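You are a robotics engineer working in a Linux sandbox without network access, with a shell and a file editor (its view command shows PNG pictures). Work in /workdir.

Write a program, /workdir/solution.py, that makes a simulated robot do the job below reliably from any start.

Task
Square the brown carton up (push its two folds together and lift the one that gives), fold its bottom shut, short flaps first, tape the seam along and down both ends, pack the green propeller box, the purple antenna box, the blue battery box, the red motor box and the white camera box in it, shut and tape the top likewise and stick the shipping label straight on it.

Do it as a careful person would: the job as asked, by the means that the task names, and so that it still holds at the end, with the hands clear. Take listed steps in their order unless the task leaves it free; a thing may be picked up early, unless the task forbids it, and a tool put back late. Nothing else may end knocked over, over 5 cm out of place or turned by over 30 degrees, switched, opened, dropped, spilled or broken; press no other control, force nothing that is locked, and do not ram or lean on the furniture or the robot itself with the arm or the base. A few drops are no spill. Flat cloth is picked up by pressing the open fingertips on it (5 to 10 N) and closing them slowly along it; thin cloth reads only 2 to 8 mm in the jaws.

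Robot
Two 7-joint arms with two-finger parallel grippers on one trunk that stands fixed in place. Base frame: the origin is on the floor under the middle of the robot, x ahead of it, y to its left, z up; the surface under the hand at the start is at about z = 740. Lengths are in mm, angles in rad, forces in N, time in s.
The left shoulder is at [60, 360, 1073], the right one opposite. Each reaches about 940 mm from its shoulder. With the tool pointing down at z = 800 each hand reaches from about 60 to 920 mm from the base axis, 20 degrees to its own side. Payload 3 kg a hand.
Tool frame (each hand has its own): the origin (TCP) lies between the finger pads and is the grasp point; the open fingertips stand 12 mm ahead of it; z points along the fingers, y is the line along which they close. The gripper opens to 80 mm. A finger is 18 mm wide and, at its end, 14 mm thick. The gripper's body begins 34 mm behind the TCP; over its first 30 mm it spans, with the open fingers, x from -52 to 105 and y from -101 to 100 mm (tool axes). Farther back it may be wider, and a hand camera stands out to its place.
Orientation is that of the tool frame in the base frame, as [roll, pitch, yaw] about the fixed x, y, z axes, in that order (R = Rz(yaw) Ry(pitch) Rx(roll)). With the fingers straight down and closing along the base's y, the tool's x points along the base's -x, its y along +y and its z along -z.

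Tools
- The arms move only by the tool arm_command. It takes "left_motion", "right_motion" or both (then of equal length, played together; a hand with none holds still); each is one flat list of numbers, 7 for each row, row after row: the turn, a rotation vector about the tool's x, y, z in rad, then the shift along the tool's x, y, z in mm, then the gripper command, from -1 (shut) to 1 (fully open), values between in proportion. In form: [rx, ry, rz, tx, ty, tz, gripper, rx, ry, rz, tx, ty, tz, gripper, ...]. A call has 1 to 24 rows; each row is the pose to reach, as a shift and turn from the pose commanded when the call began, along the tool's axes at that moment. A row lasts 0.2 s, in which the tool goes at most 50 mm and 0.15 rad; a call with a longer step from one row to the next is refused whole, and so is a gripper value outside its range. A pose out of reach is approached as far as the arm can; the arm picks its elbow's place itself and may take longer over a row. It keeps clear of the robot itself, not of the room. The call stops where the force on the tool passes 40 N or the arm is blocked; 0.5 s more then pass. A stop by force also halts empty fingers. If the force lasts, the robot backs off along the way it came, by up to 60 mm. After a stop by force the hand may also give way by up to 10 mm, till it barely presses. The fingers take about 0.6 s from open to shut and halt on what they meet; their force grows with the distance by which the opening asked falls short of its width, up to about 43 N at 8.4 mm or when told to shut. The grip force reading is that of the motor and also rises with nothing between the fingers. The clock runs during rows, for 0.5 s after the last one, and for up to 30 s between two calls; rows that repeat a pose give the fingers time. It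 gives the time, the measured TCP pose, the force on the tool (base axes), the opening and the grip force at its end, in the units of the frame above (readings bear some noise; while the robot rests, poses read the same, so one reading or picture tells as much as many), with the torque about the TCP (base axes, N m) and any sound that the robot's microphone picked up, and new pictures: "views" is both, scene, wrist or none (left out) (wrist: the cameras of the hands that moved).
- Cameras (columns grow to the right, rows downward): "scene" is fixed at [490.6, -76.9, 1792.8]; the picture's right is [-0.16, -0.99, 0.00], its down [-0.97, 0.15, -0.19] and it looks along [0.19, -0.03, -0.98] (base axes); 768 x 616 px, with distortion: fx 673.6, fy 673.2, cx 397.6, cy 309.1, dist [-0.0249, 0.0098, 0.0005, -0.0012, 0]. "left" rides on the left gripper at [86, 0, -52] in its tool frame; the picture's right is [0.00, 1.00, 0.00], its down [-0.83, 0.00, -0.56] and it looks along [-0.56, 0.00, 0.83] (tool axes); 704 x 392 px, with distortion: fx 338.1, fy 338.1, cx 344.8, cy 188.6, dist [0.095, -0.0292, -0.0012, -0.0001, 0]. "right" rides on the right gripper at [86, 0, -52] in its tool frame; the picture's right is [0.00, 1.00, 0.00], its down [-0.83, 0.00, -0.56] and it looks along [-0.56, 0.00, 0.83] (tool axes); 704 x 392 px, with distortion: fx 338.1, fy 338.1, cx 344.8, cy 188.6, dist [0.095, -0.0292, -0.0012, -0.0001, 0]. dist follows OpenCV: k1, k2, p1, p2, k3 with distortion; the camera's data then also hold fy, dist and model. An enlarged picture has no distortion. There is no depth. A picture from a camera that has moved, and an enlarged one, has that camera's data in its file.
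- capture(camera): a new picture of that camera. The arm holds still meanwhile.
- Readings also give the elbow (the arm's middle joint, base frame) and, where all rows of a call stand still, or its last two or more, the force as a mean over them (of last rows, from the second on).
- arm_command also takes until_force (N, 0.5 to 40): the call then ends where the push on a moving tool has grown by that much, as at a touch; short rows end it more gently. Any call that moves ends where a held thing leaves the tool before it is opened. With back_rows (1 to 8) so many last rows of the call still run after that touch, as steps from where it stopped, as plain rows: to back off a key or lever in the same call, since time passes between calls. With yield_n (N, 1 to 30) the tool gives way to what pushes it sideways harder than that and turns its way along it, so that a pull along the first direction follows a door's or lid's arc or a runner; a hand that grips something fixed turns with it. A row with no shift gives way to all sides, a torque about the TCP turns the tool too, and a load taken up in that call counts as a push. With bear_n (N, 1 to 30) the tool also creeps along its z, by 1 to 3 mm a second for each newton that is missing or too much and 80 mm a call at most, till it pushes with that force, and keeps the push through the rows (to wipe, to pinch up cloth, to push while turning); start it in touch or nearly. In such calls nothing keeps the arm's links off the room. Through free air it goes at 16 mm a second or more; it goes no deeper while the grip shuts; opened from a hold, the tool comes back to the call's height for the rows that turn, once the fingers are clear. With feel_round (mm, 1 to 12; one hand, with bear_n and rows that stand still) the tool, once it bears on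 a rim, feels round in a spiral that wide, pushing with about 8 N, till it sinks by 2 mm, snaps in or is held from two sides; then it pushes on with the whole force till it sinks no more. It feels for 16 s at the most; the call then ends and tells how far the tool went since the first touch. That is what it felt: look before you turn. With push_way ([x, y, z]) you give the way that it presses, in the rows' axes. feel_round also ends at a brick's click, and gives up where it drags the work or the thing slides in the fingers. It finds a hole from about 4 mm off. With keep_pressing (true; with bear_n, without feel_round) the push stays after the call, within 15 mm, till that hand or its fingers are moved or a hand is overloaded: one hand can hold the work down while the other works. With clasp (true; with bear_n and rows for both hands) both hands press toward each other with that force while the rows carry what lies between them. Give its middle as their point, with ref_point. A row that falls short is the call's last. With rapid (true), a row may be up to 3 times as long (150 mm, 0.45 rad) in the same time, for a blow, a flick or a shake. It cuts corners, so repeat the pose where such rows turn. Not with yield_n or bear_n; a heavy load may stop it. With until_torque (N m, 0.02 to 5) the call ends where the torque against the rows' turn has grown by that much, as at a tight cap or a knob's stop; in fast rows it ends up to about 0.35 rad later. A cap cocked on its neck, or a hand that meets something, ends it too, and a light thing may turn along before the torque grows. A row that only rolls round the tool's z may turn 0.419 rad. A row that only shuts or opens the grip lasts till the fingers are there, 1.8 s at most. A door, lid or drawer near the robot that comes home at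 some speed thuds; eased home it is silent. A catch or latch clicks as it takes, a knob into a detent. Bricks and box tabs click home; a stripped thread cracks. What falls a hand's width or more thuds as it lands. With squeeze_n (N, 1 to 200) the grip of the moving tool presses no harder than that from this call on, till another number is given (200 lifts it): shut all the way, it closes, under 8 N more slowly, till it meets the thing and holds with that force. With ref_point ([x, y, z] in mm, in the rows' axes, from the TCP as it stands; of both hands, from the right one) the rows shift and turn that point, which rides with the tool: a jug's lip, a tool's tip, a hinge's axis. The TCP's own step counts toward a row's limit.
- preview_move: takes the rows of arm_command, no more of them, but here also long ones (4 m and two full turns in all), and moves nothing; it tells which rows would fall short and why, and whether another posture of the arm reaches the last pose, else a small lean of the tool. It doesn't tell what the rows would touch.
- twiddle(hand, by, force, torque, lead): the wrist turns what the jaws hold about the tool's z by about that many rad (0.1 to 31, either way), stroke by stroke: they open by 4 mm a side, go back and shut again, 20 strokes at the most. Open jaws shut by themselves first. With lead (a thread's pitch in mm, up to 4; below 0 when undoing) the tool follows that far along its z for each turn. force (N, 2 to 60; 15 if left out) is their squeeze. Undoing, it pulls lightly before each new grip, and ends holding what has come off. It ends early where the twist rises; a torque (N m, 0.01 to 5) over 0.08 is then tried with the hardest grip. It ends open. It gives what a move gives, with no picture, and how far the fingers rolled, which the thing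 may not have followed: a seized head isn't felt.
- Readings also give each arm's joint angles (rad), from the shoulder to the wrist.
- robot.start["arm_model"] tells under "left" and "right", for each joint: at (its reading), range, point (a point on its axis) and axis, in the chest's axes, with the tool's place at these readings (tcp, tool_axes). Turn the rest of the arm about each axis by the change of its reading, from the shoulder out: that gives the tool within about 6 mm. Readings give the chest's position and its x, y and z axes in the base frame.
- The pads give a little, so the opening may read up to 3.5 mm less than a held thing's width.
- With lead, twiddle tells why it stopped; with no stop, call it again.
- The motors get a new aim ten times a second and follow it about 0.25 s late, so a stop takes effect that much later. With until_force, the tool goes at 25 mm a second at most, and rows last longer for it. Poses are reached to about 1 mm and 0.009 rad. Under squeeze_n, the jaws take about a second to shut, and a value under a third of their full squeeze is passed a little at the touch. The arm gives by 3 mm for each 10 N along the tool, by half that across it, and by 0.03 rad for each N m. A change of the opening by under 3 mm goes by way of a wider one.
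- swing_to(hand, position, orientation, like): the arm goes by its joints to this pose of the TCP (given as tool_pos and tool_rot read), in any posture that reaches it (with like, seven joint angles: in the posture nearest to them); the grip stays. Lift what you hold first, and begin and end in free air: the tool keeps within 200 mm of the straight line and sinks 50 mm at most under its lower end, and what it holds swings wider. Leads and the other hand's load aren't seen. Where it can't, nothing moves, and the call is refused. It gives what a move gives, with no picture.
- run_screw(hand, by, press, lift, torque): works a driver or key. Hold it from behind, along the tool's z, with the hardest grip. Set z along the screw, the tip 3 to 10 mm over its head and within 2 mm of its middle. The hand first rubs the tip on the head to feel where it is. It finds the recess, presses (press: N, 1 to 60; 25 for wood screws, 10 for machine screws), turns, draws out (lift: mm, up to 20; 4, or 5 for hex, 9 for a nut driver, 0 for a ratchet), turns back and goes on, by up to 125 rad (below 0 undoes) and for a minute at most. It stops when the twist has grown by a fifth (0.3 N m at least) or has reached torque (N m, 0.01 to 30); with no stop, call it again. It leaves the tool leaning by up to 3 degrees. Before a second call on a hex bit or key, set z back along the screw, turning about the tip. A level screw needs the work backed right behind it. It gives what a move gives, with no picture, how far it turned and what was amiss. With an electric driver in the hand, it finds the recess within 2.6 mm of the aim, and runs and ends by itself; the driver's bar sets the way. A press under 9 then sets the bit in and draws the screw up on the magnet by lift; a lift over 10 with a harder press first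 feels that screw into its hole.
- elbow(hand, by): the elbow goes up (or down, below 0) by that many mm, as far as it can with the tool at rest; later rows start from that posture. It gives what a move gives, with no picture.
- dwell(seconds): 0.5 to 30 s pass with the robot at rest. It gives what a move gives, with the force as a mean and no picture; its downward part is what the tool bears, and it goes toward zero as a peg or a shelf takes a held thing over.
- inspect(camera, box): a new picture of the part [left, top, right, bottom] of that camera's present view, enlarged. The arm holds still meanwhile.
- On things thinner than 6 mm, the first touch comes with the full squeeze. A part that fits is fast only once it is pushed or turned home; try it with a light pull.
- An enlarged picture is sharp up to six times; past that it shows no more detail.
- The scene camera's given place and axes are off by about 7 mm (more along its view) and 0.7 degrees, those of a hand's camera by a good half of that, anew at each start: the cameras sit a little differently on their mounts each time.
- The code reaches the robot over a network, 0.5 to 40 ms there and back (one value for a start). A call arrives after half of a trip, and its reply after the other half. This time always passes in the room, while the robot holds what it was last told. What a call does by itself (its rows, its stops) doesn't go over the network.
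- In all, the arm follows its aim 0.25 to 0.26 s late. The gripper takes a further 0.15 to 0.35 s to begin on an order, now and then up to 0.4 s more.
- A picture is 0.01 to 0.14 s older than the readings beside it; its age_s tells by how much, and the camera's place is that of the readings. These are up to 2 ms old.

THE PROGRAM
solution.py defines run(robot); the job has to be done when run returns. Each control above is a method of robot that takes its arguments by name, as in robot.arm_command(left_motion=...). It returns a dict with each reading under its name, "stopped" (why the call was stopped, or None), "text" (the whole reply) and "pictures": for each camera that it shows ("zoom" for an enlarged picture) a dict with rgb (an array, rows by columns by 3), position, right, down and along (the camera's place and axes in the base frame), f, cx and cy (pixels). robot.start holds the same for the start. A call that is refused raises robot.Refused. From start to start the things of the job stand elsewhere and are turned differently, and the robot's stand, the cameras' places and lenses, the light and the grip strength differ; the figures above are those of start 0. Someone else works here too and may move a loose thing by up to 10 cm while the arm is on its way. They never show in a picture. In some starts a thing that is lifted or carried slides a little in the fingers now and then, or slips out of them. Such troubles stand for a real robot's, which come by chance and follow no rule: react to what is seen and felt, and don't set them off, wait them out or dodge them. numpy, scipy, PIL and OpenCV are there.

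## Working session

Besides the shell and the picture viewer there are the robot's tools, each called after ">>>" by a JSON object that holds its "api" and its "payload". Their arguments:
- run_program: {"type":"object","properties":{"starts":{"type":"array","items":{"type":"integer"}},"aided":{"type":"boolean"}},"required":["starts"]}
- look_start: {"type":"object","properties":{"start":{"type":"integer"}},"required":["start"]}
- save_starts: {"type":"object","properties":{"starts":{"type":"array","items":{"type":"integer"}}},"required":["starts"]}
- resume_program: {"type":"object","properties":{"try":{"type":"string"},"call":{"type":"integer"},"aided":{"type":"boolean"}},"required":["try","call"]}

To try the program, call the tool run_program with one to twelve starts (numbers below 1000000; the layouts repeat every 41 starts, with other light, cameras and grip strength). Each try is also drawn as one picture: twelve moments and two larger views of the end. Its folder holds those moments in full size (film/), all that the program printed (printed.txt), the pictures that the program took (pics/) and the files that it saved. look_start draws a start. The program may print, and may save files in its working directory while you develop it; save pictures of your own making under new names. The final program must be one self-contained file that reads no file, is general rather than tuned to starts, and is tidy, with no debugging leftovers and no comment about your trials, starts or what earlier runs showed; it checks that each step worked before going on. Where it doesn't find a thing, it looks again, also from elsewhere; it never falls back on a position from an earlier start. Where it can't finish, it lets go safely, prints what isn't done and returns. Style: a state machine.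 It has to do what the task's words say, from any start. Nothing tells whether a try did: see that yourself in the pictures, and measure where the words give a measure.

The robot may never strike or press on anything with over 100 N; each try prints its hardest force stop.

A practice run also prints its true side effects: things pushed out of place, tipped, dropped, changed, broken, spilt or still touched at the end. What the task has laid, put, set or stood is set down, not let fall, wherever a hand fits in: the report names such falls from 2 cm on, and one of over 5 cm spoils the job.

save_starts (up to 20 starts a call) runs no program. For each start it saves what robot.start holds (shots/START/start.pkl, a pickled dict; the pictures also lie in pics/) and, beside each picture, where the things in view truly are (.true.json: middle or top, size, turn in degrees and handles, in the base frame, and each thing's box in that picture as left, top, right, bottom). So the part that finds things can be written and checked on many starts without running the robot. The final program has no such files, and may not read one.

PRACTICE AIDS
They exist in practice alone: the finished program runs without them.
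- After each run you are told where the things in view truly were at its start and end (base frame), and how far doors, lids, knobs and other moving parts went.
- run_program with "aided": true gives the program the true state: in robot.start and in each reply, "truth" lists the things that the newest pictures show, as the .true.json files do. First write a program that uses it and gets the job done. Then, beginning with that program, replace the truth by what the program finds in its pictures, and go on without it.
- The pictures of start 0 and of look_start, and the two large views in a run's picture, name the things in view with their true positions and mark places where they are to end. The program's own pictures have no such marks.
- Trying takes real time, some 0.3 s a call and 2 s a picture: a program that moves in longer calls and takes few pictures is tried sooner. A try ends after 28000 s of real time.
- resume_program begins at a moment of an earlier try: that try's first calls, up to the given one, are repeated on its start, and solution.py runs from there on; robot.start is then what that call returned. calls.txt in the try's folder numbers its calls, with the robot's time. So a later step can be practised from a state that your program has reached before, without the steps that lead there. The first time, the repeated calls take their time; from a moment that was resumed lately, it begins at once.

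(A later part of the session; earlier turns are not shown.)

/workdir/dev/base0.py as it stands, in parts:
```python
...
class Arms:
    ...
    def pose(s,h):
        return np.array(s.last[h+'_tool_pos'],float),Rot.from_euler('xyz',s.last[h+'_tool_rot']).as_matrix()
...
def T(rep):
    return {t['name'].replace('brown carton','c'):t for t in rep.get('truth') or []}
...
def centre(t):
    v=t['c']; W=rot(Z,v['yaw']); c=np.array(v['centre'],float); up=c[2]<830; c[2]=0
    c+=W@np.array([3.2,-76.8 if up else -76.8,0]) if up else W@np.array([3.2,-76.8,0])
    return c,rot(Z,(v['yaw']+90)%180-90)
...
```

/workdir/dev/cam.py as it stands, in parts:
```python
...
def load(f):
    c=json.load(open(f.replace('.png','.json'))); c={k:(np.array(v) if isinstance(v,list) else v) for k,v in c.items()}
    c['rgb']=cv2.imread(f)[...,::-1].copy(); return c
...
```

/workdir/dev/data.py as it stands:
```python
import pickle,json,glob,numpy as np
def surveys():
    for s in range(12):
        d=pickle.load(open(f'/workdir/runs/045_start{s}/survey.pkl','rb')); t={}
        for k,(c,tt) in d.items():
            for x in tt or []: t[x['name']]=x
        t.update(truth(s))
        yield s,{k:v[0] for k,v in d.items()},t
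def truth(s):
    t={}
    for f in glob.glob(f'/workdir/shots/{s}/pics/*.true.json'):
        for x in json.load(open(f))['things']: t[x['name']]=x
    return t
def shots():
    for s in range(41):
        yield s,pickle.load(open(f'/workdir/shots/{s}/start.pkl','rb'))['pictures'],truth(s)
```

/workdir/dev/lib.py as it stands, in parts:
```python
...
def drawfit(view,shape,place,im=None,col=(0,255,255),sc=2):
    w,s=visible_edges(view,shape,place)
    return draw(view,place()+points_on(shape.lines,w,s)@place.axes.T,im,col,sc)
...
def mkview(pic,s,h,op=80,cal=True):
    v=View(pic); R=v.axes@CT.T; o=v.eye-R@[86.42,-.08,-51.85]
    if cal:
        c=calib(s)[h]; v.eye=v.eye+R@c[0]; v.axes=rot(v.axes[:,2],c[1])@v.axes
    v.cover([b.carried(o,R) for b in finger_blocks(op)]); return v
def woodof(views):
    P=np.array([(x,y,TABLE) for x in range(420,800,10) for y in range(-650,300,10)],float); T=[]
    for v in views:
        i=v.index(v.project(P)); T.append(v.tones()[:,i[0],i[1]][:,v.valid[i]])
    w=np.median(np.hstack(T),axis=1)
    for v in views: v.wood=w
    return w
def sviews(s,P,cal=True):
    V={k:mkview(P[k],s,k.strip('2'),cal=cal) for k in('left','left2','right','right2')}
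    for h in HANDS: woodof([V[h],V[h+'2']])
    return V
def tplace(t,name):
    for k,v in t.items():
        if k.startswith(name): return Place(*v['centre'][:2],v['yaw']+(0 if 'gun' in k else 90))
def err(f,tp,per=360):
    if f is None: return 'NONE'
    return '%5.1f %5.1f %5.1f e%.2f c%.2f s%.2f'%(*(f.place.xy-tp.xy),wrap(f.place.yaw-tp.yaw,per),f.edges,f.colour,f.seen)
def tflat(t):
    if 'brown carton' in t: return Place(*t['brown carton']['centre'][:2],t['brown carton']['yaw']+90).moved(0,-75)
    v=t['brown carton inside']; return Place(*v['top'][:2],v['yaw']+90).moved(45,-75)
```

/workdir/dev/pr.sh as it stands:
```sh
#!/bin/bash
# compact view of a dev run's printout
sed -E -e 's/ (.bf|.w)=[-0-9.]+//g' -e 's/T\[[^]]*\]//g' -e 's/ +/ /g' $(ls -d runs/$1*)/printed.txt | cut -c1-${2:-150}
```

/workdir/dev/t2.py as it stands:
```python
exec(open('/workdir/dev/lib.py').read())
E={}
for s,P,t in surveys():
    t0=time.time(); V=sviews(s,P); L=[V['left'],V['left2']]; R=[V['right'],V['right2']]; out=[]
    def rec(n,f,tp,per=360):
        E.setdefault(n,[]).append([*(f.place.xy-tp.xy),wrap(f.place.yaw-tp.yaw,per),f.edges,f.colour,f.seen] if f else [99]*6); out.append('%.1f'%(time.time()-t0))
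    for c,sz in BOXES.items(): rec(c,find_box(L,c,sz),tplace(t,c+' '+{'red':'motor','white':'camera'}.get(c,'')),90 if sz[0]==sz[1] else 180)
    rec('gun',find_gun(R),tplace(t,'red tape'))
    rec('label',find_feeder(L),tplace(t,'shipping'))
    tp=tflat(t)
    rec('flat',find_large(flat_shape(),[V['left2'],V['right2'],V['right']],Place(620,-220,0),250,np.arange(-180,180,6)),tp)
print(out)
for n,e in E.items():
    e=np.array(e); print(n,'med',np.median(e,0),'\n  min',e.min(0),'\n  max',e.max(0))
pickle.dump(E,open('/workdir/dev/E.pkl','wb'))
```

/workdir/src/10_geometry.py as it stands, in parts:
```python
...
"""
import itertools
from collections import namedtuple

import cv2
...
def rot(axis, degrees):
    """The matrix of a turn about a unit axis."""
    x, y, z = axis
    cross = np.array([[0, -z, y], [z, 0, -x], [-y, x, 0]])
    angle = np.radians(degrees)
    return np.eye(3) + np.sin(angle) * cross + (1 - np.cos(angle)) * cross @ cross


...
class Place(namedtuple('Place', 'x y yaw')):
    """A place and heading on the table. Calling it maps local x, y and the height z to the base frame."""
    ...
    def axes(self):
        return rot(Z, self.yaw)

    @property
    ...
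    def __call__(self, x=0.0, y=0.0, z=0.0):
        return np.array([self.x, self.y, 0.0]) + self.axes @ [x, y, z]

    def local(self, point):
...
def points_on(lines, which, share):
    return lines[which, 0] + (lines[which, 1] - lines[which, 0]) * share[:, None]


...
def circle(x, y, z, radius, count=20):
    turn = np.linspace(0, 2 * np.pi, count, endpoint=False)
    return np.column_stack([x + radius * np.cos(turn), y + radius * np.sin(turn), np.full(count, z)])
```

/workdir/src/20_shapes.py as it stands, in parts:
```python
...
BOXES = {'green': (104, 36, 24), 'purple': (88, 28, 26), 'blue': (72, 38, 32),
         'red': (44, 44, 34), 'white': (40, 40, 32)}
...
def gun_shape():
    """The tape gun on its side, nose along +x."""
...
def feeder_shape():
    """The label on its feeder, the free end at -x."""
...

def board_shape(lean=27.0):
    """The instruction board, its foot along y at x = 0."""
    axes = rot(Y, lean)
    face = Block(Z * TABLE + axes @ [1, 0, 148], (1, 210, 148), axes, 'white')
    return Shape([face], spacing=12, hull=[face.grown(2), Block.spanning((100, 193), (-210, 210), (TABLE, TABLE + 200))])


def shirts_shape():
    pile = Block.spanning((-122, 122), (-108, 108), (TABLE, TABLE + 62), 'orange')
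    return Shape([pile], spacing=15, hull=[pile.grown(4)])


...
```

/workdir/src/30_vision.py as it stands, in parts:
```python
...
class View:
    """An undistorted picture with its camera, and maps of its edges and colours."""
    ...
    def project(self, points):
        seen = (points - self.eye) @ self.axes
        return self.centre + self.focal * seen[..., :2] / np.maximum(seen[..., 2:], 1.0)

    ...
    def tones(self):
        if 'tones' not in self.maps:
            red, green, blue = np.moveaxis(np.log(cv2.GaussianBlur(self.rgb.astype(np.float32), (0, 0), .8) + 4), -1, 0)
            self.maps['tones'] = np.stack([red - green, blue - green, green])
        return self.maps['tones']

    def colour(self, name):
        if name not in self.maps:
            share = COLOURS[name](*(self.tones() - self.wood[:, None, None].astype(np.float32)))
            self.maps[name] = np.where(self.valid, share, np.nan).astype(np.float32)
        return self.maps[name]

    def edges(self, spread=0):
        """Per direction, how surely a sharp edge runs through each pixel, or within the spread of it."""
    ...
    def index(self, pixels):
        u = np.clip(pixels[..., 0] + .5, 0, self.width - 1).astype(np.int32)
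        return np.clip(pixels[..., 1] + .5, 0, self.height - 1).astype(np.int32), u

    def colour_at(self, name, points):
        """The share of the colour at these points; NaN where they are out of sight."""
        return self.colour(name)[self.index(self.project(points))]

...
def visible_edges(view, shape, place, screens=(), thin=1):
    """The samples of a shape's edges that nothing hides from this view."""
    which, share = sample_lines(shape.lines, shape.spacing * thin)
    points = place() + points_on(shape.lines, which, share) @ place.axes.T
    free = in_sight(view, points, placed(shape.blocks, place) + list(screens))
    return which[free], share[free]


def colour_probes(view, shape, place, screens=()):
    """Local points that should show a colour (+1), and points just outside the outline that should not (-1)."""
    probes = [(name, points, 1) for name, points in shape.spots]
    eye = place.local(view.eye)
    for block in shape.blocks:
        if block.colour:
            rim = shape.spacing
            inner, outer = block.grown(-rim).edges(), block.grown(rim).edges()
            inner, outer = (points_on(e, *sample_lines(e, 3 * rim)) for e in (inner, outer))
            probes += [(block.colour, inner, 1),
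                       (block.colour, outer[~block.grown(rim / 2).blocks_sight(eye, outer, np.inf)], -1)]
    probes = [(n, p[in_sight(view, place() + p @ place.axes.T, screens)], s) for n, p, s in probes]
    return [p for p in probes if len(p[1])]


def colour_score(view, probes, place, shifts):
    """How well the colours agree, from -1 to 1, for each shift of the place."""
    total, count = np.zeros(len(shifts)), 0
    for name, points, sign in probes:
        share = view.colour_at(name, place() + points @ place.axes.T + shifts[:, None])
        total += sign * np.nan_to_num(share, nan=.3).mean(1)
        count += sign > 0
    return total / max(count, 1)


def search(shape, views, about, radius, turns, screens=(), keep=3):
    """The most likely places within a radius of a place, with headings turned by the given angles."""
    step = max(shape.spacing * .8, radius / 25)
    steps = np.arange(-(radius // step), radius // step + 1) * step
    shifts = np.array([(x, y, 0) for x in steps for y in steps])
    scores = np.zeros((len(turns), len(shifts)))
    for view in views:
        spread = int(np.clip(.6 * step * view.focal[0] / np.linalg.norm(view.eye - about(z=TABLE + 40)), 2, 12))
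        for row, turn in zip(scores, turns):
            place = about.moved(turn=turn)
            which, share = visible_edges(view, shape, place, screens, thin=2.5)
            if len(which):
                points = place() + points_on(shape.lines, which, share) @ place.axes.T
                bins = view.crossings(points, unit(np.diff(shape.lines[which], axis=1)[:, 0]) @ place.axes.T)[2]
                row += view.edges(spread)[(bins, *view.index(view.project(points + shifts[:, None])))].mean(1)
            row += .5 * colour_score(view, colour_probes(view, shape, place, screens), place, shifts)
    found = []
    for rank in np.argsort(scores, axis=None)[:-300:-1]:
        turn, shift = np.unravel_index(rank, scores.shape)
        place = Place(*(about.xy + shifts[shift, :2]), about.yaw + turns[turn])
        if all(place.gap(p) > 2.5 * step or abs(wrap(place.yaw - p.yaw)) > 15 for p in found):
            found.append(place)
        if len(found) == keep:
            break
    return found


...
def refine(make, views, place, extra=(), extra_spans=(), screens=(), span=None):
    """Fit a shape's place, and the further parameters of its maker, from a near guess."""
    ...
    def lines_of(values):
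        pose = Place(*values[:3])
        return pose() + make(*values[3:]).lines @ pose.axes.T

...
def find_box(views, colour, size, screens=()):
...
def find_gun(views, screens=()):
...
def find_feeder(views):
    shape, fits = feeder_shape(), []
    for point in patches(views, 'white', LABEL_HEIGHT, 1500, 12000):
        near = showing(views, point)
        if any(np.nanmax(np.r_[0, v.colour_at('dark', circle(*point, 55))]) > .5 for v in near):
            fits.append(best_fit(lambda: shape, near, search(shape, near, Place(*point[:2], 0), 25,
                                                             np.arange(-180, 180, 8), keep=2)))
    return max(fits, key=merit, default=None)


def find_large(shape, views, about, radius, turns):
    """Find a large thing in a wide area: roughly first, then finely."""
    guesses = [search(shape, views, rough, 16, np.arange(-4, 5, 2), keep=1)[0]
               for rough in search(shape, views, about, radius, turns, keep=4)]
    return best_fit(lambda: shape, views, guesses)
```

```bash
cd /workdir; python - <<'E'
s=open('src/30_vision.py').read()
s=s.replace('''    def colour_at(self, name, points):''','''    def sweep(self, points, shifts):
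        """The pixels' flat indices of points (columns) under each of many shifts (rows)."""
        a, b = np.float32((points - self.eye) @ self.axes).T, np.float32(shifts @ self.axes).T[..., None]
        nearness = 1 / np.maximum(a[2] + b[2], 1)
        u, v = (np.clip((a[k] + b[k]) * nearness * float(self.focal[k]) + float(self.centre[k] + .5), 0, size - 1)
                for k, size in enumerate((self.width, self.height)))
        return v.astype(np.int32) * self.width + u.astype(np.int32)

    def colour_at(self, name, points):''')
s=s.replace('''        share = view.colour_at(name, place() + points @ place.axes.T + shifts[:, None])
        total += sign * np.nan_to_num(share, nan=.3).mean(1)''','''        total += sign * view.colour(name).take(view.sweep(place.all(points), shifts)).mean(1)''')
s=s.replace("np.where(self.valid, share, np.nan).astype(np.float32)","np.where(self.valid, share, .3).astype(np.float32)")
s=s.replace('''        """The share of the colour at these points; NaN where they are out of sight."""
''','')
s=s.replace("view.edges(spread)[(bins, *view.index(view.project(points + shifts[:, None])))].mean(1)","view.edges(spread).take(view.sweep(points, shifts) + bins * view.valid.size).mean(1)")
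s=s.replace("place() + points_on(shape.lines, which, share) @ place.axes.T","place.all(points_on(shape.lines, which, share))")
s=s.replace("place() + p @ place.axes.T","place.all(p)")
s=s.replace("np.nanmax(np.r_[0, v.colour_at('dark', circle(*point, 55))]) > .5","v.colour_at('dark', circle(*point, 55)).mean() > .35")
s=s.replace('''        pose = Place(*values[:3])
        return pose() + make(*values[3:]).lines @ pose.axes.T''','''        return Place(*values[:3]).all(make(*values[3:]).lines)''')
open('src/30_vision.py','w').write(s)
s=open('src/10_geometry.py').read()
s=s.replace('''        return rot(Z, self.yaw)
''','''        cos, sin = math.cos(math.radians(self.yaw)), math.sin(math.radians(self.yaw))
        return np.array([[cos, -sin, 0], [sin, cos, 0], [0, 0, 1]])
''')
s=s.replace('''        return np.array([self.x, self.y, 0.0]) + self.axes @ [x, y, z]
''','''        return self.all(np.array([x, y, z], float))

    def all(self, points):
        return points @ self.axes.T + [self.x, self.y, 0]
''')
s=s.replace("import itertools\n","import itertools\nimport math\n")
s=s.replace('''    cross = np.array([[0, -z, y], [z, 0, -x], [-y, x, 0]])
    angle = np.radians(degrees)
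    return np.eye(3) + np.sin(angle) * cross + (1 - np.cos(angle)) * cross @ cross''','''    c, s = math.cos(math.radians(degrees)), math.sin(math.radians(degrees))
    k = 1 - c
    return np.array([[c + x * x * k, x * y * k - z * s, x * z * k + y * s],
                     [x * y * k + z * s, c + y * y * k, y * z * k - x * s],
                     [x * z * k - y * s, y * z * k + x * s, c + z * z * k]])''')
open('src/10_geometry.py','w').write(s)
E
export OMP_NUM_THREADS=1; time python dev/t2.py
```

```text
Traceback (most recent call last):
  File "/workdir/dev/t2.py", line 8, in <module>
    rec('gun',find_gun(R),tplace(t,'red tape'))
    ~~~^^^^^^^^^^^^^^^^^^^^^^^^^^^^^^^^^^^^^^^^
  File "/workdir/dev/t2.py", line 6, in rec
    E.setdefault(n,[]).append([*(f.place.xy-tp.xy),wrap(f.place.yaw-tp.yaw,per),f.edges,f.colour,f.seen] if f else [99]*6); out.append('%.1f'%(time.time()-t0))
                                            ^^^^^
AttributeError: 'NoneType' object has no attribute 'xy'

real	0m53.924s
user	0m53.039s
sys	0m1.283s
```

```bash
cd /workdir; sed -i 's/if f else \[99\]\*6/if f and tp else [np.nan if f else 99]*6/; s/np.median(e,0)/np.nanmedian(e,0)/; s/e.min(0)/np.nanmin(e,0)/; s/e.max(0)/np.nanmax(e,0)/' dev/t2.py; export OMP_NUM_THREADS=1; time python dev/t2.py
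```

```text
['2.8', '3.4', '3.6', '4.0', '5.1', '6.0', '6.3', '9.4']
green med [-1.11  1.15  0.    0.68  0.95  1.  ] 
  min [-4.3  -2.46 -0.7   0.63  0.87  1.  ] 
  max [99. 99. 99. 99. 99. 99.]
purple med [-0.94  0.8  -0.25  0.67  0.88  1.  ] 
  min [-3.34 -1.99 -0.52  0.6   0.78  1.  ] 
  max [1.   3.79 1.2  0.76 1.   1.  ]
blue med [-0.87  0.02  0.    0.69  0.86  1.  ] 
  min [-5.35 -2.57 -1.38  0.66  0.65  1.  ] 
  max [0.89 4.33 1.09 0.77 0.98 1.  ]
red med [-1.1   0.26 -0.02  0.66  0.76  1.  ] 
  min [-4.87 -2.4  -0.76  0.59  0.66  1.  ] 
  max [1.73 4.93 1.3  0.78 0.97 1.  ]
white med [-0.8   0.55 -0.22  0.61  0.76  1.  ] 
  min [-4.29 -5.8  -2.83  0.54  0.61  1.  ] 
  max [1.19 3.45 6.51 0.67 0.86 1.  ]
gun med [0.4  0.25 0.19 0.66 1.   1.  ] 
  min [-1.99 -2.84 -0.44  0.62  0.95  0.94] 
  max [5.34 1.85 1.03 0.74 1.   1.  ]
label med [0.   0.45 0.01 0.8  0.97 1.  ] 
  min [-5.55 -2.43 -0.51  0.75  0.72  0.82] 
  max [2.21 4.24 0.84 0.83 0.99 1.  ]
flat med [-1.28 -0.1  -0.11  0.62  0.95  1.  ] 
  min [-4.29 -3.31 -0.87  0.56  0.8   0.88] 
  max [3.8  2.67 1.08 0.7  1.   1.  ]
real	1m44.113s
user	1m39.160s
sys	0m4.268s
```

```bash
cd /workdir; python - <<'E'
exec(open('/workdir/dev/lib.py').read())
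E=pickle.load(open('dev/E.pkl','rb'))
for s in range(12): print(s,' | '.join('%4.1f %4.1f %4.1f'%tuple(E[n][s][:3]) for n in E))
for s,P,t in surveys():
    V=sviews(s,P); out=[]
    for c in BOXES:
        tp=tplace(t,c+' '+{'red':'motor','white':'camera'}.get(c,'')); v=V['left2']; l,w,h=BOXES[c]
        pts=tp.all(np.array([(x*l/2,y*w/2,TABLE+h) for x in np.linspace(-.85,.85,9) for y in(-.85,-.6,.6,.85)])); i=v.index(v.project(pts))
        out.append('%s %s'%(c[0],np.median(v.tones()[:,i[0],i[1]],1)-v.wood))
    print(s,V['left2'].wood,*out)
E
```

```text
0 -1.7  2.0 -0.1 | -1.6  1.9 -0.4 | -1.7  2.4  0.9 | -1.7  3.3  0.4 | -2.4  2.3  0.3 |  0.2 -2.2  0.1 | -1.0  1.6 -0.1 | -3.3  0.2  0.1
1 -0.0 -1.9  0.0 |  0.6 -1.3 -0.4 |  0.9 -1.9  0.0 |  0.7 -2.4 -0.1 |  1.2 -5.8  6.5 |  5.3 -2.8 -0.2 |  2.2 -2.0  0.8 |  1.0 -3.3  0.0
2 -1.5  2.3 -0.1 | -1.5  1.6 -0.2 | -2.2  3.1  0.6 | -1.7  1.8  0.2 | -1.3  1.7  0.4 |  0.6 -2.1  0.3 | -1.0  1.6  0.2 |  1.2 -1.7 -0.2
3 -2.1 -0.9 -0.7 |  0.0 -1.5  0.5 | -0.5 -0.4  0.8 | -0.4 -0.9  0.3 | -0.1 -1.4 -0.1 |  3.9 -0.0  0.1 |  0.4 -0.8  0.5 |  3.8 -0.9 -0.0
4 -2.1  3.9  0.2 | -3.2  3.8  0.5 | -2.8  4.3  1.1 | -2.7  4.9  0.1 | -2.1  3.5 -0.6 | -0.2  0.1 -0.1 | -2.1  1.8  0.0 | -1.4  1.8  1.1
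5 -4.3  2.6  0.7 | -2.9  2.5 -0.5 | -2.7  2.9 -0.4 | -2.8  2.5 -0.4 | -3.7  2.8 -1.0 |  1.1  0.3 -0.4 | -5.6  4.2 -0.1 | -4.3  2.7 -0.9
6 99.0 99.0 99.0 | -3.3 -1.9 -0.5 | -5.3 -1.2 -0.1 | -4.9 -1.8 -0.5 | -4.3 -0.4 -0.3 | -1.2  1.9  1.0 | -2.9 -2.4 -0.5 | -1.9 -0.3  0.4
7 -0.8  1.5 -0.0 | -0.5  0.9 -0.2 | -0.2  0.5 -0.2 | -1.0  0.0 -0.8 |  0.0  0.6 -0.3 |  nan  nan  nan |  0.6  0.5  0.3 | -1.1 -0.1  0.0
8  0.6 -2.5 -0.0 |  0.0 -2.0 -0.3 | -0.1 -2.6  0.0 |  0.7 -2.3 -0.3 | -0.3 -1.7  2.1 |  nan  nan  nan |  1.3 -1.8  0.1 | -0.6 -3.2 -0.4
9  1.6 -0.6  0.3 |  1.0 -0.6  1.2 |  0.6 -0.6  0.1 |  1.7 -0.3 -0.2 |  1.2 -0.6 -0.2 | -2.0  1.6  0.7 |  1.9 -0.0 -0.0 | -3.2  1.7 -0.2
10 -0.4  0.8  0.0 | -0.3  0.8  0.0 |  0.1  1.2 -0.7 | -1.1  1.4  0.5 | -0.1  2.0 -0.8 | -0.6  1.8  0.5 |  0.6  1.5 -0.1 | -1.1  1.8 -0.2
11 -1.8 -0.2  0.2 | -1.4  0.8 -0.3 | -1.2 -0.7 -1.4 | -1.1  0.5  1.3 | -3.1  0.5 -2.8 |  2.6  0.5  0.5 | -0.3  0.4 -0.4 | -2.4 -0.1 -0.3
0 [ 0.21 -0.32  4.83] g [-0.91 -0.4  -0.28] p [ 0.08  0.81 -0.62] b [-0.86  0.85 -0.38] r [ 1.    0.08 -1.12] w [-0.19  0.3   0.57]
1 [ 0.21 -0.38  4.85] g [-0.95 -0.34 -0.12] p [ 0.3   1.21 -1.1 ] b [-0.87  0.85 -0.46] r [ 1.1  -0.12 -1.12] w [-0.18  0.29  0.51]
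2 [ 0.24 -0.49  4.75] g [-0.66 -0.35 -0.14] p [ 0.22  1.05 -0.91] b [-0.75  0.87 -0.34] r [ 1.01 -0.27 -1.06] w [-0.18  0.35  0.39]
3 [ 0.22 -0.37  4.82] g [-0.82 -0.18  0.  ] p [ 0.05  0.93 -0.55] b [-0.73  0.82 -0.34] r [ 0.87  0.18 -0.84] w [-0.18  0.3   0.42]
4 [ 0.17 -0.37  4.73] g [-0.04  0.01 -0.08] p [ 0.25  1.27 -1.02] b [-1.    0.91 -0.46] r [ 0.73  0.21 -0.71] w [-0.19  0.32  0.41]
5 [ 0.13 -0.23  4.88] g [-0.67 -0.2  -0.11] p [ 0.14  0.92 -0.83] b [-0.98  0.82 -0.52] r [ 1.27 -0.05 -1.39] w [-0.17  0.25  0.47]
6 [ 0.19 -0.32  4.9 ] g [ 0.08 -0.24 -1.67] p [ 0.25  1.21 -1.01] b [-1.    0.86 -0.45] r [ 0.85  0.22 -0.76] w [-0.18  0.27  0.44]
7 [ 0.16 -0.31  4.88] g [-0.78 -0.32 -0.15] p [ 0.05  0.79 -0.51] b [-1.01  0.85 -0.45] r [ 1.29 -0.22 -1.38] w [-0.17  0.26  0.4 ]
8 [ 0.27 -0.42  4.86] g [-1.02 -0.35 -0.05] p [ 0.17  1.09 -0.78] b [-0.87  0.89 -0.44] r [ 0.94  0.1  -0.94] w [-0.19  0.33  0.49]
9 [ 0.13 -0.35  4.63] g [-0.8  -0.12  0.04] p [ 0.15  1.13 -0.85] b [-1.17  0.86 -0.36] r [ 1.27  0.13 -1.24] w [-0.17  0.29  0.47]
10 [ 0.17 -0.34  4.78] g [-0.85 -0.23 -0.08] p [ 0.16  1.06 -0.92] b [-1.04  0.88 -0.46] r [ 1.1  -0.12 -1.19] w [-0.18  0.31  0.41]
11 [ 0.27 -0.4   4.81] g [-0.69 -0.3  -0.15] p [ 0.08  0.79 -0.65] b [-1.02  0.89 -0.63] r [ 1.02 -0.06 -1.08] w [-0.18  0.28  0.44]
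```

```bash
cd /workdir; cat > dev/t3.py <<'E'
exec(open('/workdir/dev/lib.py').read())
ims=[]
for s,P,t in surveys():
    V=sviews(s,P); A=list(V.values()); t0=time.time()
    b=find_large(board_shape(),[V['left2'],V['right'],V['right2']],Place(880,-250,0),200,np.arange(-35,36,4))
    b2=refine(board_shape,[V['left2'],V['right'],V['right2']],b.place,(27,),(4,))
    h=find_large(shirts_shape(),[V['left']],Place(700,350,0),200,np.arange(-20,21,5))
    print(s,np.array(b.place),'%.2f %.2f %.2f'%b[2:],np.array(b2.place),np.array(b2.extra),'%.2f'%b2.edges,'|',err(h,tplace(t,'folded')),'%.1f'%(time.time()-t0))
    if s in(1,6):
        ims+=[drawfit(V[k],shirts_shape(),h.place,drawfit(V[k],board_shape(*b2.extra),b2.place,sc=1),sc=1) for k in('left','right','left2','right2')]
cv2.imwrite('/workdir/dev/m0.png',np.vstack([np.hstack(ims[i:i+2]) for i in range(0,8,2)]))
E
export OMP_NUM_THREADS=1; python dev/t3.py
```

```text
0 [ 922.75 -295.81    1.5 ] 0.85 0.16 0.30 [ 922.57 -295.99    1.7 ] [29.11] 0.85 |  -1.6  11.7  -4.3 e0.24 c0.73 s1.00 2.4
1 [ 929.35 -371.8     0.22] 0.81 0.17 0.23 [ 930.34 -375.76   -0.62] [28.93] 0.74 |  -6.4 -10.8  13.2 e0.23 c0.83 s1.00 2.4
2 [ 819.94 -239.77    0.23] 0.72 0.17 0.32 [ 819.76 -240.94    0.23] [29.47] 0.78 |  -0.4  -1.3   3.9 e0.24 c0.69 s1.00 2.1
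3 [ 812.08 -344.29    4.03] 0.72 0.20 0.35 [ 811.9  -344.47    4.18] [27.15] 0.72 | -22.4  -9.5   5.1 e0.25 c0.70 s1.00 2.1
4 [ 817.33 -182.17   -1.87] 0.69 0.20 0.33 [ 817.15 -182.71   -2.01] [29.29] 0.73 | -23.1  16.9  -5.0 e0.37 c0.42 s0.55 2.2
5 [ 937.96 -237.76   -8.03] 0.77 0.22 0.28 [ 937.78 -237.58   -8.03] [28.2] 0.77 |  12.3  15.9  -2.0 e0.39 c0.41 s0.61 2.5
6 [ 914.08 -345.1    -2.35] 0.70 0.22 0.28 [ 913.9  -345.46   -2.35] [28.09] 0.70 |  -9.5   0.9  10.4 e0.23 c0.89 s1.00 2.3
7 [ 900.37 -255.13    3.55] 0.83 0.21 0.37 [ 900.19 -255.13    3.55] [26.68] 0.83 |   3.1  -8.2   5.5 e0.24 c0.80 s1.00 2.3
8 [ 799.24 -210.79   -4.87] 0.72 0.24 0.38 [ 799.06 -210.25   -4.87] [28.63] 0.78 |  -5.5  -5.8  10.7 e0.21 c0.77 s1.00 2.3
9 [ 869.59 -240.94   -1.04] 0.72 0.21 0.40 [ 869.23 -240.94   -0.99] [27.96] 0.72 |   0.7  -6.9   4.8 e0.31 c0.88 s1.00 2.5
10 [ 838.63 -158.59    4.14] 0.77 0.18 0.30 [ 838.63 -158.59    4.09] [26.86] 0.78 |   0.9   9.4   0.8 e0.28 c0.63 s0.68 2.2
11 [ 869.71 -290.68   -0.1 ] 0.69 0.23 0.34 [ 869.17 -290.68   -0.06] [28.07] 0.69 |  -1.4  -8.6   4.2 e0.30 c0.90 s1.00 2.1
```

View /workdir/dev/m0.png

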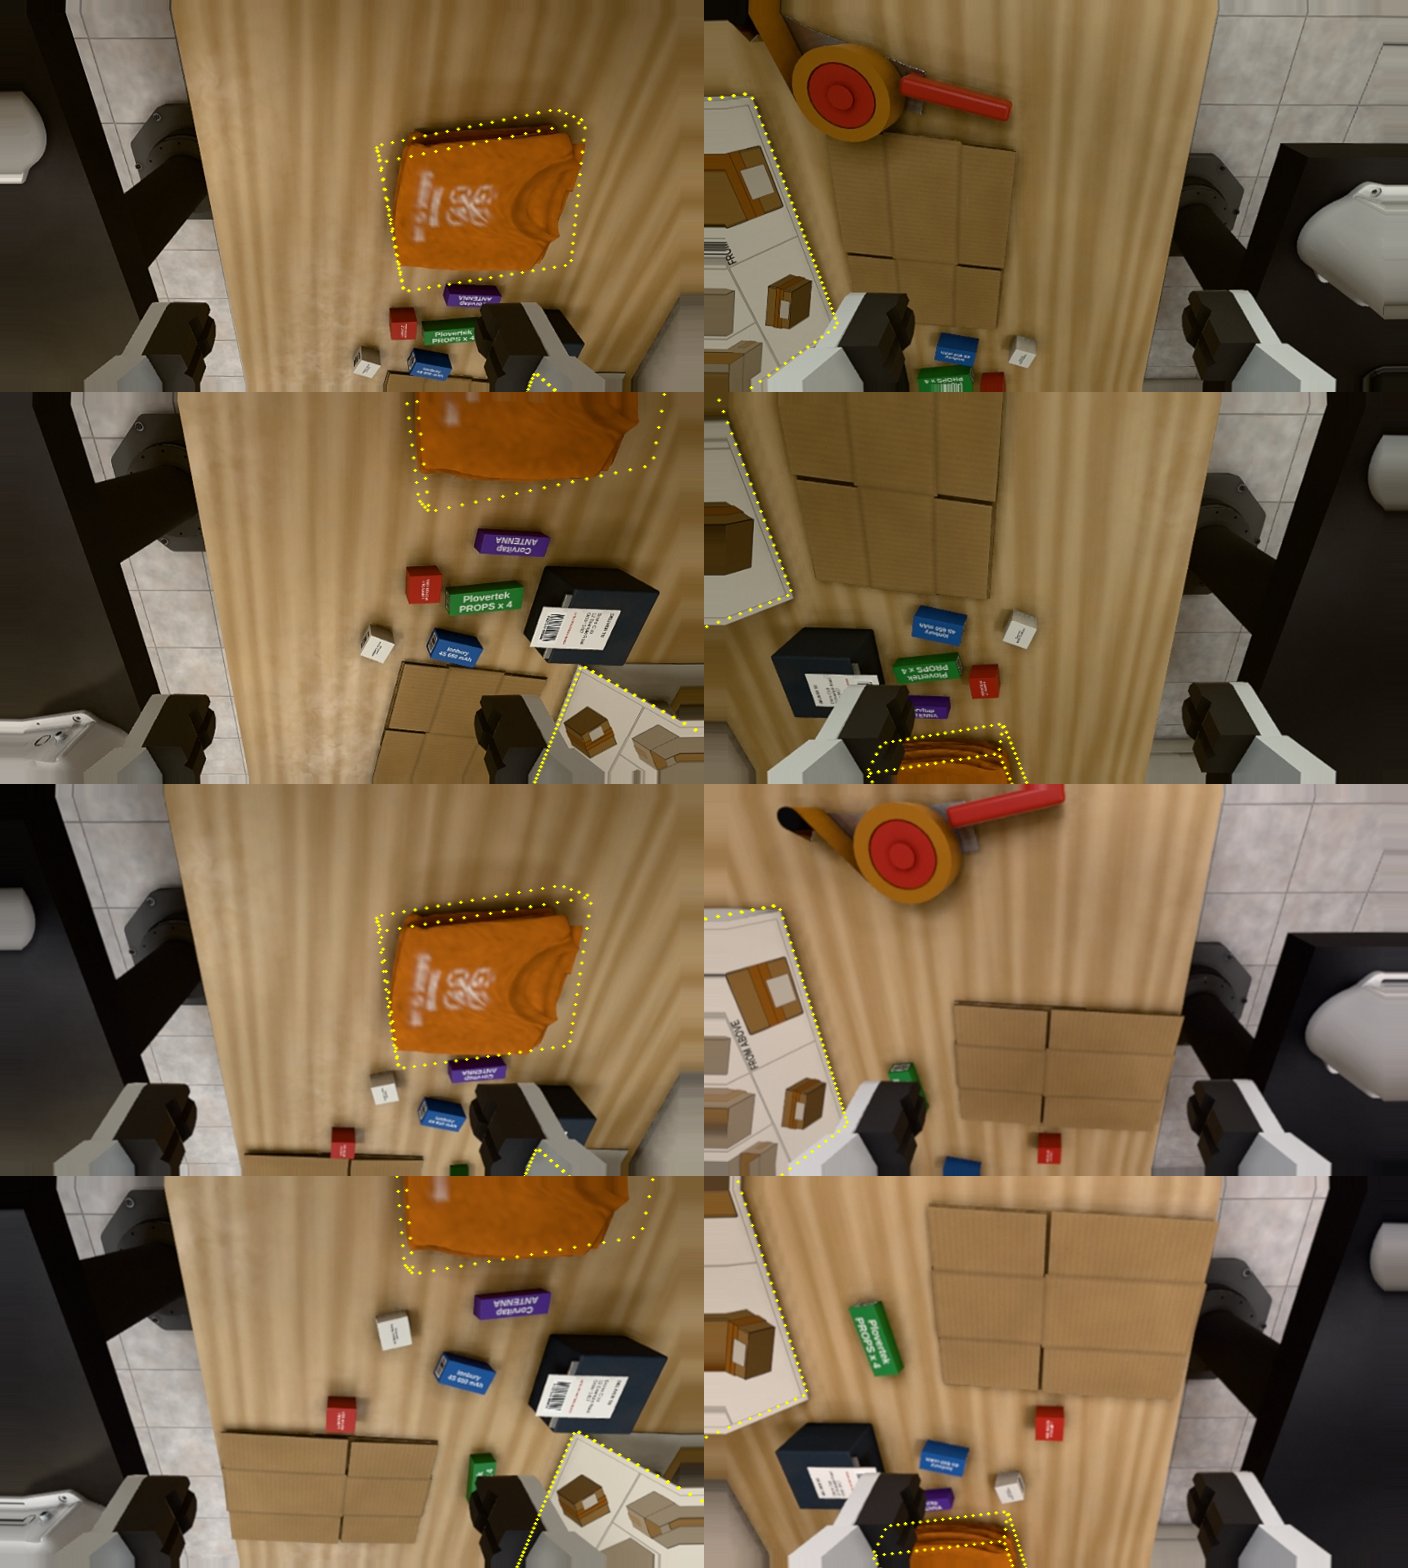

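```bash
cd /workdir; sed -i 's/def board_shape(lean=27.0):/def board_shape():/; s/axes = rot(Y, lean)/axes = rot(Y, 28)/' src/20_shapes.py
cat > dev/t4.py <<'E'
exec(open('/workdir/dev/lib.py').read())
LAY={}
for s,P,t in shots():
    V=[mkview(P[h],s,h) for h in HANDS]; S=View(P['scene']); woodof([S]); woodof(V[:1]); woodof(V[1:])
    sh=tplace(t,'folded'); dx,dy=sh.x-635,sh.y-353
    b=find_large(board_shape(),[S,V[1]],Place(800+dx,-250+dy,0),100,np.arange(-16,17,4))
    g=tplace(t,'red tape') or find_gun([S]).place
    L=dict(dx=dx,dy=dy,edge=240+dx,board=b.place,gun=g,feeder=tplace(t,'shipping') or find_feeder([S]).place,shirts=sh._replace(yaw=0),flat=tflat(t))
    for c in BOXES: L[c]=tplace(t,c+' '+{'red':'motor','white':'camera'}.get(c,'')) or find_box([S],c,BOXES[c]).place
    LAY[s]={k:tuple(v) if isinstance(v,Place) else v for k,v in L.items()}
    o=np.array([dx,dy,0])
    print(s,'%d %d'%(dx,dy),*['%s %d %d %d'%(k[:2],*(np.array(L[k])-o)) for k in('board','gun','feeder','flat')],'%.2f'%b.edges)
pickle.dump(LAY,open('/workdir/dev/lay.pkl','wb'))
E
export OMP_NUM_THREADS=1; python dev/t4.py
```

```text
Traceback (most recent call last):
  File "/workdir/dev/t4.py", line 5, in <module>
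    sh=tplace(t,'folded'); dx,dy=sh.x-635,sh.y-353
                                 ^^^^
AttributeError: 'NoneType' object has no attribute 'x'
```

```bash
cd /workdir; sed -i "s/sh=tplace(t,'folded');/sh=tplace(t,'folded') or find_large(shirts_shape(),[S,V[0]],Place(700,350,0),150,[0]).place;/" dev/t4.py; export OMP_NUM_THREADS=1; python dev/t4.py
```

```text
0 98 1 bo 822 -299 0 gu 590 -539 8 fe 780 68 -8 fl 505 -222 -38 0.81
1 100 -99 bo 808 -290 0 gu 614 -507 -14 fe 737 59 -3 fl 629 -247 -8 0.67
2 0 -5 bo 818 -238 0 gu 685 -549 6 fe 748 75 0 fl 489 -227 -27 0.51Traceback (most recent call last):
  File "/workdir/dev/t4.py", line 7, in <module>
    g=tplace(t,'red tape') or find_gun([S]).place
                              ^^^^^^^^^^^^^^^^^^^
AttributeError: 'NoneType' object has no attribute 'place'
```

```bash
cd /workdir; python - <<'E'
s=open('dev/t4.py').read()
s=s.replace("g=tplace(t,'red tape') or find_gun([S]).place","g=tplace(t,'red tape') or find_large(gun_shape(),[S,V[1]],Place(620+dx,-520+dy,0),100,np.arange(-24,25,4)).place")
s=s.replace("find_feeder([S]).place","find_large(feeder_shape(),[S]+V,Place(760+dx,60+dy,0),60,np.arange(-40,41,5)).place")
s=s.replace("find_box([S],c,BOXES[c]).place","find_box([S]+V,c,BOXES[c]).place")
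s=s.replace("find_large(board_shape(),[S,V[1]]","find_large(board_shape(),[S]+V")
open('dev/t4.py','w').write(s)
E
export OMP_NUM_THREADS=1; python dev/t4.py
```

```text
0 98 1 bo 822 -299 0 gu 589 -538 10 fe 780 68 -8 fl 505 -222 -38 0.81
1 100 -99 bo 808 -290 0 gu 614 -507 -14 fe 737 59 -3 fl 629 -247 -8 0.66
2 0 -5 bo 834 -243 2 gu 686 -549 6 fe 748 75 0 fl 489 -227 -27 0.58
3 0 -50 bo 811 -301 3 gu 581 -446 -1 fe 804 56 13 fl 482 -179 -73 0.67
4 0 95 bo 823 -270 -3 gu 608 -531 11 fe 774 83 19 fl 624 -252 -5 0.47
5 137 43 bo 797 -303 -7 gu 584 -507 -4 fe 789 89 35 fl 561 -228 -1 0.43
6 100 -99 bo 814 -243 -3 gu 568 -549 12 fe 754 76 -1 fl 420 -169 266 0.60
7 100 1 bo 802 -264 3 gu 727 -563 5 fe 779 61 3 fl 572 -246 26 0.75
8 0 0 bo 791 -220 -6 gu 732 -621 30 fe 767 87 -5 fl 464 -197 -89 0.65
9 50 -50 bo 827 -184 0 gu 630 -535 2 fe 751 103 2 fl 672 -204 7 0.52
10 50 51 bo 804 -228 3 gu 643 -581 8 fe 749 103 15 fl 565 -271 7 0.56
11 50 -49 bo 823 -245 1 gu 640 -552 0 fe 755 76 26 fl 603 -304 16 0.54
12 100 -55 bo 824 -232 0 gu 622 -529 4 fe 786 94 -26 fl 666 -221 -3 0.65
13 150 45 bo 792 -191 1 gu 600 -504 -8 fe 765 129 8 fl 591 -259 23 0.65
14 50 0 bo 802 -238 4 gu 731 -557 7 fe 774 91 -14 fl 461 -312 -49 0.44
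15 50 -49 bo 829 -223 -2 gu 634 -489 14 fe 746 48 1 fl 604 -228 -5 0.67
16 0 2 bo 831 -297 5 gu 636 -536 18 fe 827 111 -12 fl 626 -217 17 0.61
17 50 51 bo 779 -213 -1 gu 700 -525 14 fe 791 76 -2 fl 504 -230 -20 0.63
18 50 -49 bo 786 -285 -1 gu 586 -480 10 fe 801 56 16 fl 630 -231 0 0.59
19 50 -55 bo 817 -269 -1 gu 599 -480 -1 fe 765 57 3 fl 556 -220 24 0.67
20 150 -5 bo 802 -197 -1 gu 607 -493 4 fe 723 109 7 fl 537 -221 -2 0.55
21 0 0 bo 820 -255 1 gu 625 -505 19 fe 775 52 23 fl 638 -235 0 0.49
22 38 47 bo 831 -233 -1 gu 656 -542 0 fe 713 90 -3 fl 566 -252 42 0.67
23 50 0 bo 830 -263 0 gu 558 -527 16 fe 758 70 4 fl 583 -256 18 0.59
24 50 1 bo 809 -226 -4 gu 604 -496 6 fe 782 57 14 fl 537 -247 20 0.68
25 50 95 bo 794 -315 5 gu 570 -437 1 fe 795 72 -10 fl 400 -122 250 0.57
26 0 1 bo 787 -251 5 gu 702 -570 2 fe 794 98 -25 fl 545 -274 -13 0.54
27 100 0 bo 809 -299 3 gu 549 -496 -13 fe 805 49 -1 fl 609 -249 1 0.57
28 50 45 bo 825 -220 0 gu 690 -545 7 fe 751 79 -1 fl 662 -287 1 0.55
29 119 61 bo 817 -227 -4 gu 712 -545 8 fe 752 77 -7 fl 528 -260 -22 0.70
30 100 -50 bo 827 -226 0 gu 626 -487 10 fe 760 63 15 fl 543 -247 263 0.68
31 32 58 bo 793 -230 0 gu 640 -553 11 fe 810 80 6 fl 645 -249 5 0.52
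32 150 1 bo 820 -257 0 gu 635 -558 13 fe 749 78 19 fl 524 -300 0 0.69
33 0 0 bo 796 -220 -5 gu 687 -531 24 fe 773 105 -15 fl 532 -262 -68 0.57
34 100 -50 bo 799 -255 3 gu 654 -552 5 fe 748 74 20 fl 519 -212 -56 0.65
35 0 101 bo 806 -315 -7 gu 579 -513 -6 fe 796 65 29 fl 561 -208 262 0.59
36 0 -100 bo 819 -250 2 gu 631 -556 9 fe 755 49 6 fl 564 -221 -10 0.69
37 0 0 bo 818 -285 1 gu 616 -488 4 fe 790 50 16 fl 646 -237 2 0.56
38 0 45 bo 775 -219 0 gu 643 -518 0 fe 764 131 15 fl 609 -263 0 0.52
39 50 -55 bo 806 -293 2 gu 578 -487 -6 fe 748 65 1 fl 516 -197 3 0.59
40 100 100 bo 802 -322 0 gu 592 -481 -15 fe 730 111 -6 fl 504 -201 264 0.60
```

```bash
cd /workdir; cat dev/e16.py dev/e17.py | cut -c1-220; dev/pr.sh 035 170 | grep -v SNAP | head -40; awk '/^def run/,0' runs/008_start21/solution.py; cat runs/008_start21/printed.txt | cut -c1-200 | head; tail -3 runs/038_start21/calls.txt | cut -c1-200
```

```text
def run(robot):
    A=Arms(robot)
    c,W=centre(snap(robot)); print(c)
    A.go('right',([420,-480,1080],DOWN,80)); A.swing('left',[450,100,1000],DOWN,like=[.2,-.15,.09,2.37,0,.92,.28])
    stage(A,'blue',(382,27),-47,(400,120),-180)
    stage(A,'red',(518,18),-85,(400,210),0)
    stage(A,'white',(620,-10),-107,(500,110),-180)
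    A.go('left',([450,100,1050],None)); 
    A.swing('left',*flappose('left',c,W,844,0,200,45,1,20,40)[:2],like=[.2,.5,.2,1.9,.5,.9,-1.3])
    openlongs(A,c,W)
    A.go('right',([420,-480,1080],DOWN,80))
    pack2(A,'green',(617,77),-148,-30,-26,-180,25)
    pack2(A,'purple',(625,169),-190,-14,-26,-180,0,e=14)
    pack2(A,'blue',(400,120),-180,-22,25,-180,31)
    pack2(A,'red',(400,210),0,45,22,0,25)
    pack2(A,'white',(500,110),-180,-14,24,-180,0)
    A.go('left',([400,50,1080],None,80))
    c,W=centre(snap(robot)); print(c)
def topshorts(A,c,W,hz=840,a=22):
    def P(h,i,z,roll=15):
        s=-SG[h]; R=rot(Y,roll*s)@side(h,a); y=40*np.sign(R[0,1])*-s
        return tip(np.r_[c[:2],hz]+W@np.array([s*(106.8-i),0,z]),W@R,-9,y)+(80,)
    def to(seq,**kw):
        A.both([P('left',*q) for q in seq],[P('right',*q) for q in seq],**kw); Fs(A,str(seq[-1])); return snap(A.r)
    A.swing('left',*P('left',-60,170)[:2],like=[1.2,.4,-.7,2.2,.8,.5,-1.0]); A.show()
    to([(-60,140),(-35,45)]); A.show()
    to([(-25,45),(0,42),(20,32),(29,15),(29,0)],keep=True,step=12)
    to([(29,-12),(22,-26,10)],keep=True,step=8)
    to([(14,-27,6)],keep=True,step=5)
    to([(20,-25,10),(29,-10),(29,20),(20,100),(-60,140)],keep=True,step=15)
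def run(robot):
    A=Arms(robot)
    pack2(A,'blue',(400,120),-180,-34,25,-180,31)
    pack2(A,'red',(400,210),0,44,22,0,25)
    pack2(A,'white',(500,110),-180,-16,24,-180,0)
    A.go('left',([400,50,1080],None,80))
    c,W=centre(snap(robot)); print(c)
    topshorts(A,c,W)
    c,W=centre(snap(robot)); print(c)
    raiselongs(A,c,W)
    c,W=centre(snap(robot)); print(c)
blue t=472.2 L [ 469. -172.5 999.3] F[-0.2 0.4 -0.9] o38.1 
low t=477.7 L [ 474. -177.8 811.3] F[-0.2 0.3 0.9] o38.1 
 [([490.0, -182.0, 781.0], 31)]
None
 [('blue', [-25.0, 26.0, 763.0], 5)]
red t=497.6 L [ 546.6 -199.7 998.9] F[ 0.4 0.5 -0.5] o42.7 
low t=502.3 L [ 547. -197.5 812.4] F[1. 0.2 1.7] o42.7 
 [([538.0, -195.0, 787.0], 25)]
None
 [('red ', [42.0, 24.0, 764.0], 0)]
white t=520.2 L [ 488.2 -183.4 998.9] F[ 0.7 0.6 -1.4] o39.5 
low t=525.9 L [ 487.1 -182.9 812.6] F[0.2 0.6 2. ] o39.5 
 [([484.0, -182.0, 798.0], 1)]
None
 [('whit', [-19.0, 23.0, 794.0], 5)]
[ 499.84 -209.55 0. ]
 left [ 295.2 -166.1 1013.2] err [0. 0. 0.] F [-0.2 -0.2 0.2] op 79.7 q [-0.38 0.9 1.62 2.27 -1.33 0.81 -3.01]
 right [ 421.5 -482.5 1078.7] err [0. 0. 0.] F [ 0.6 -0.3 0.9] op 80.0 q [-0.31 -0.52 -0.02 2.57 -0.01 1.1 -0.32]
(-35, 45) t=541.5 L [ 318.9 -173.3 889.1] F[-0.2 -0.4 -0.4] o79.7 R [ 680.9 -246.2 887.8] F[ 0.6 0.3 -0.1] o80.0 
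 left [ 318.9 -173.3 889.1] err [-0.61 -1.43 0.45] F [-0.2 -0.4 -0.4] op 79.7 q [-0.18 0.98 1.27 2.21 -1.63 0.67 -2.88]
 right [ 680.9 -246.2 887.8] err [ 0.72 1.03 -0.85] F [ 0.6 0.3 -0.1] op 80.0 q [-0.1 0.56 0.21 1.79 0.41 0.97 1.66]
(29, 0) t=544.1 L [ 383.5 -185.7 845.9] F[ 1.8 -0.4 5.5] o79.9 R [ 617.4 -233.1 846.9] F[-0.6 1.8 6.7] o80.1 
SHORT left 15 [-0.11 1.12 1.13 2.02 -1.61 0.62 -3.04] time: 545.5 left_tool_pos: [382.4, -185.9, 834.6] left_tool_rot: [-2.906, -0.375, -1.88] left_contact_force: [9.4, -
(22, -26, 10) t=545.5 L [ 382.4 -185.9 834.6] F[ 9.4 -1.2 25. ] o79.9 R [ 620.9 -233.7 829.9] F[-16.2 0.9 23.6] o80.2 
STOP stopped in row 2 (right hand): the force on the tool passed its limit at 45
(14, -27, 6) t=546.6 L [ 384.1 -186.4 836.8] F[ 1.2 -1.1 2.8] o79.9 R [ 621.4 -233.5 832.1] F[-2.1 -0.1 3.8] o80.1 
(-60, 140) t=550.8 L [ 294.8 -166.4 984.1] F[0.1 0.2 0.1] o79.5 R [ 702.2 -252.3 983.2] F[ 0.7 0. -0.4] o80.0 
[ 496.84 -208.55 0. ]
SHORT left 158 [-0.86 1.72 1.5 2.29 -1.41 0.76 -3.65] time: 552.9 left_tool_pos: [467.1, -42.4, 961.0] left_tool_rot: [-3.016, -0.899, -1.866] left_contact_force: [-0.2, 
SHORT right 148 [-0.5 0.05 0.14 2.43 1.03 1.2 0.78] time: 552.9 left_tool_pos: [467.1, -42.4, 961.0] left_tool_rot: [-3.016, -0.899, -1.866] left_contact_force: [-0.2, 0.
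(100, 105) t=552.9 L [467.1 -42.4 961. ] F[-0.2 0.2 0.6] o15.6 R [ 511.7 -381.9 957.6] F[ 0. -0.4 0. ] o6.1 
SHORT left 147 [-0.85 1.73 1.49 2.27 -1.42 0.75 -3.64] time: 553.7 left_tool_pos: [468.7, -45.7, 954.7] left_tool_rot: [-3.03, -0.899, -1.848] left_contact_force: [0.1, -
SHORT right 133 [-0.49 0.07 0.14 2.45 1.06 1.18 0.73] time: 553.7 left_tool_pos: [468.7, -45.7, 954.7] left_tool_rot: [-3.03, -0.899, -1.848] left_contact_force: [0.1, -0
(108, 60) t=553.7 L [468.7 -45.7 954.7] F[ 0.1 -0.7 0.5] o7.1 R [ 507.1 -377.7 944.9] F[ 0.4 -0.1 0.6] o6.1 
SHORT left 144 [-0.77 1.48 1.55 2.26 -1.22 0.62 -3.61] time: 555.7 left_tool_pos: [460.7, -70.6, 1014.7] left_tool_rot: [-3.03, -0.906, -1.848] left_contact_force: [0.5, 
SHORT right 130 [-0.48 -0.07 0.15 2.44 1.04 1.25 0.87] time: 555.7 left_tool_pos: [460.7, -70.6, 1014.7] left_tool_rot: [-3.03, -0.906, -1.848] left_contact_force: [0.5, 
(40, 58) t=555.7 L [ 460.7 -70.6 1014.7] F[ 0.5 -0.5 -1.2] o7.1 R [ 512.8 -361.6 1006.5] F[ 0.4 0.5 -0.9] o6.1 
SHORT left 124 [-0.52 1.47 1.43 2.11 -1.34 0.5 -3.5 ] time: 558.9 left_tool_pos: [448.6, -149.2, 966.9] left_tool_rot: [-3.028, -0.907, -1.85] left_contact_force: [-0.4, 
SHORT right 118 [-0.36 0.01 0.26 2.47 1.22 1.07 0.83] time: 558.9 left_tool_pos: [448.6, -149.2, 966.9] left_tool_rot: [-3.028, -0.907, -1.85] left_contact_force: [-0.4, 
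(-90, np.float64(45.0)) t=558.9 L [ 448.6 -149.2 966.9] F[-0.4 -0.1 -0.7] o7.1 R [ 529. -278.9 966. ] F[ 0.2 -0.3 0. ] o6.1 
def run(robot):
    A=Arms(robot)
    c=np.array([638,-160-75,754.])
    RR=rot(Z,90)@DOWN
    A.both([([400,250,1100],DOWN)],[(c+[0,0,60],RR,80)])
    A.go('right',(c+[0,0,20],None)); A.go('right',(c,None),until_force=5,step=4); Fs(A,'touch')
    p=A.cmd['right'][0]
    A.go('right',(p+[-188,-30,0],None),bear_n=12,step=20); Fs(A,'drag'); print(A.last['text'])
    A.go('right',(A.cmd['right'][0]+[0,0,60],None))
    t=snap(robot); c=np.array(t['c']['centre']); c[2]=740
    RL=rot(X,-45)@RR
    lf=c+[0,105,0]; rf=c+[0,-255,0]
    A.both([tip(lf+[0,25,80],RL,-9)+(50,),tip(lf+[0,25,2],RL,-9)],[tip(rf+[0,-12,60],RR,-9)+(50,),tip(rf+[0,-12,1.5],RR,-9)]); Fs(A,'at')
    A.both([tip(lf+[0,8,2],RL,-9)],[tip(rf+[0,-1,1.5],RR,-9)],step=3); Fs(A,'near')
    for d in (1,2,3,4):
        A.go('right',tip(rf+[0,d,1.5],RR,-9)); Fs(A,'push %d'%d)
    snap(robot)
    h=c+[0,-105,0]
    for a in (3,6,10,15,20,30,45,60,75):
        r=147; A.go('right',tip(h+[0,-r*np.cos(np.radians(a)),r*np.sin(np.radians(a))+1.5-a*.1],RR,-9),step=5); Fs(A,'arc %d'%a)
        if a in(10,45,75): snap(robot)
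STOP stopped in row 4 (right hand): the force on the tool changed by as much as was asked; the commanded pose now lies on the row's line, as far along as the tool got
touch t=5.3 L [ 399.9  251.5 1100.6] F[ 0.2  0.9 -0.2] T[-0.01 -0.02 -0.02] o80.0 R [ 637.9 -235.7  764.9] F[-0.6  0.  -0.4] T[-0.01  0.   -0.03] o80.1 
drag t=7.9 L [ 399.9  251.6 1100.6] F[-0.2 -0.1  0.6] T[0.02 0.   0.03] o80.0 R [ 452.7 -265.2  764.9] F[ 5.6  1.2 13. ] T[ 0.02  0.2  -0.02] o79.4 
time: 7.9
left_tool_pos: [399.9, 251.6, 1100.6]
left_tool_rot: [3.141, 0.0, 3.141]
left_contact_force: [-0.2, -0.1, 0.6]
left_torque: [0.02, 0.0, 0.03]
left_opening: 80.0
left_grasp_force: 0.1
450 697.3 s arm_command
451 700.3 s arm_command
452 700.3 s capture
```

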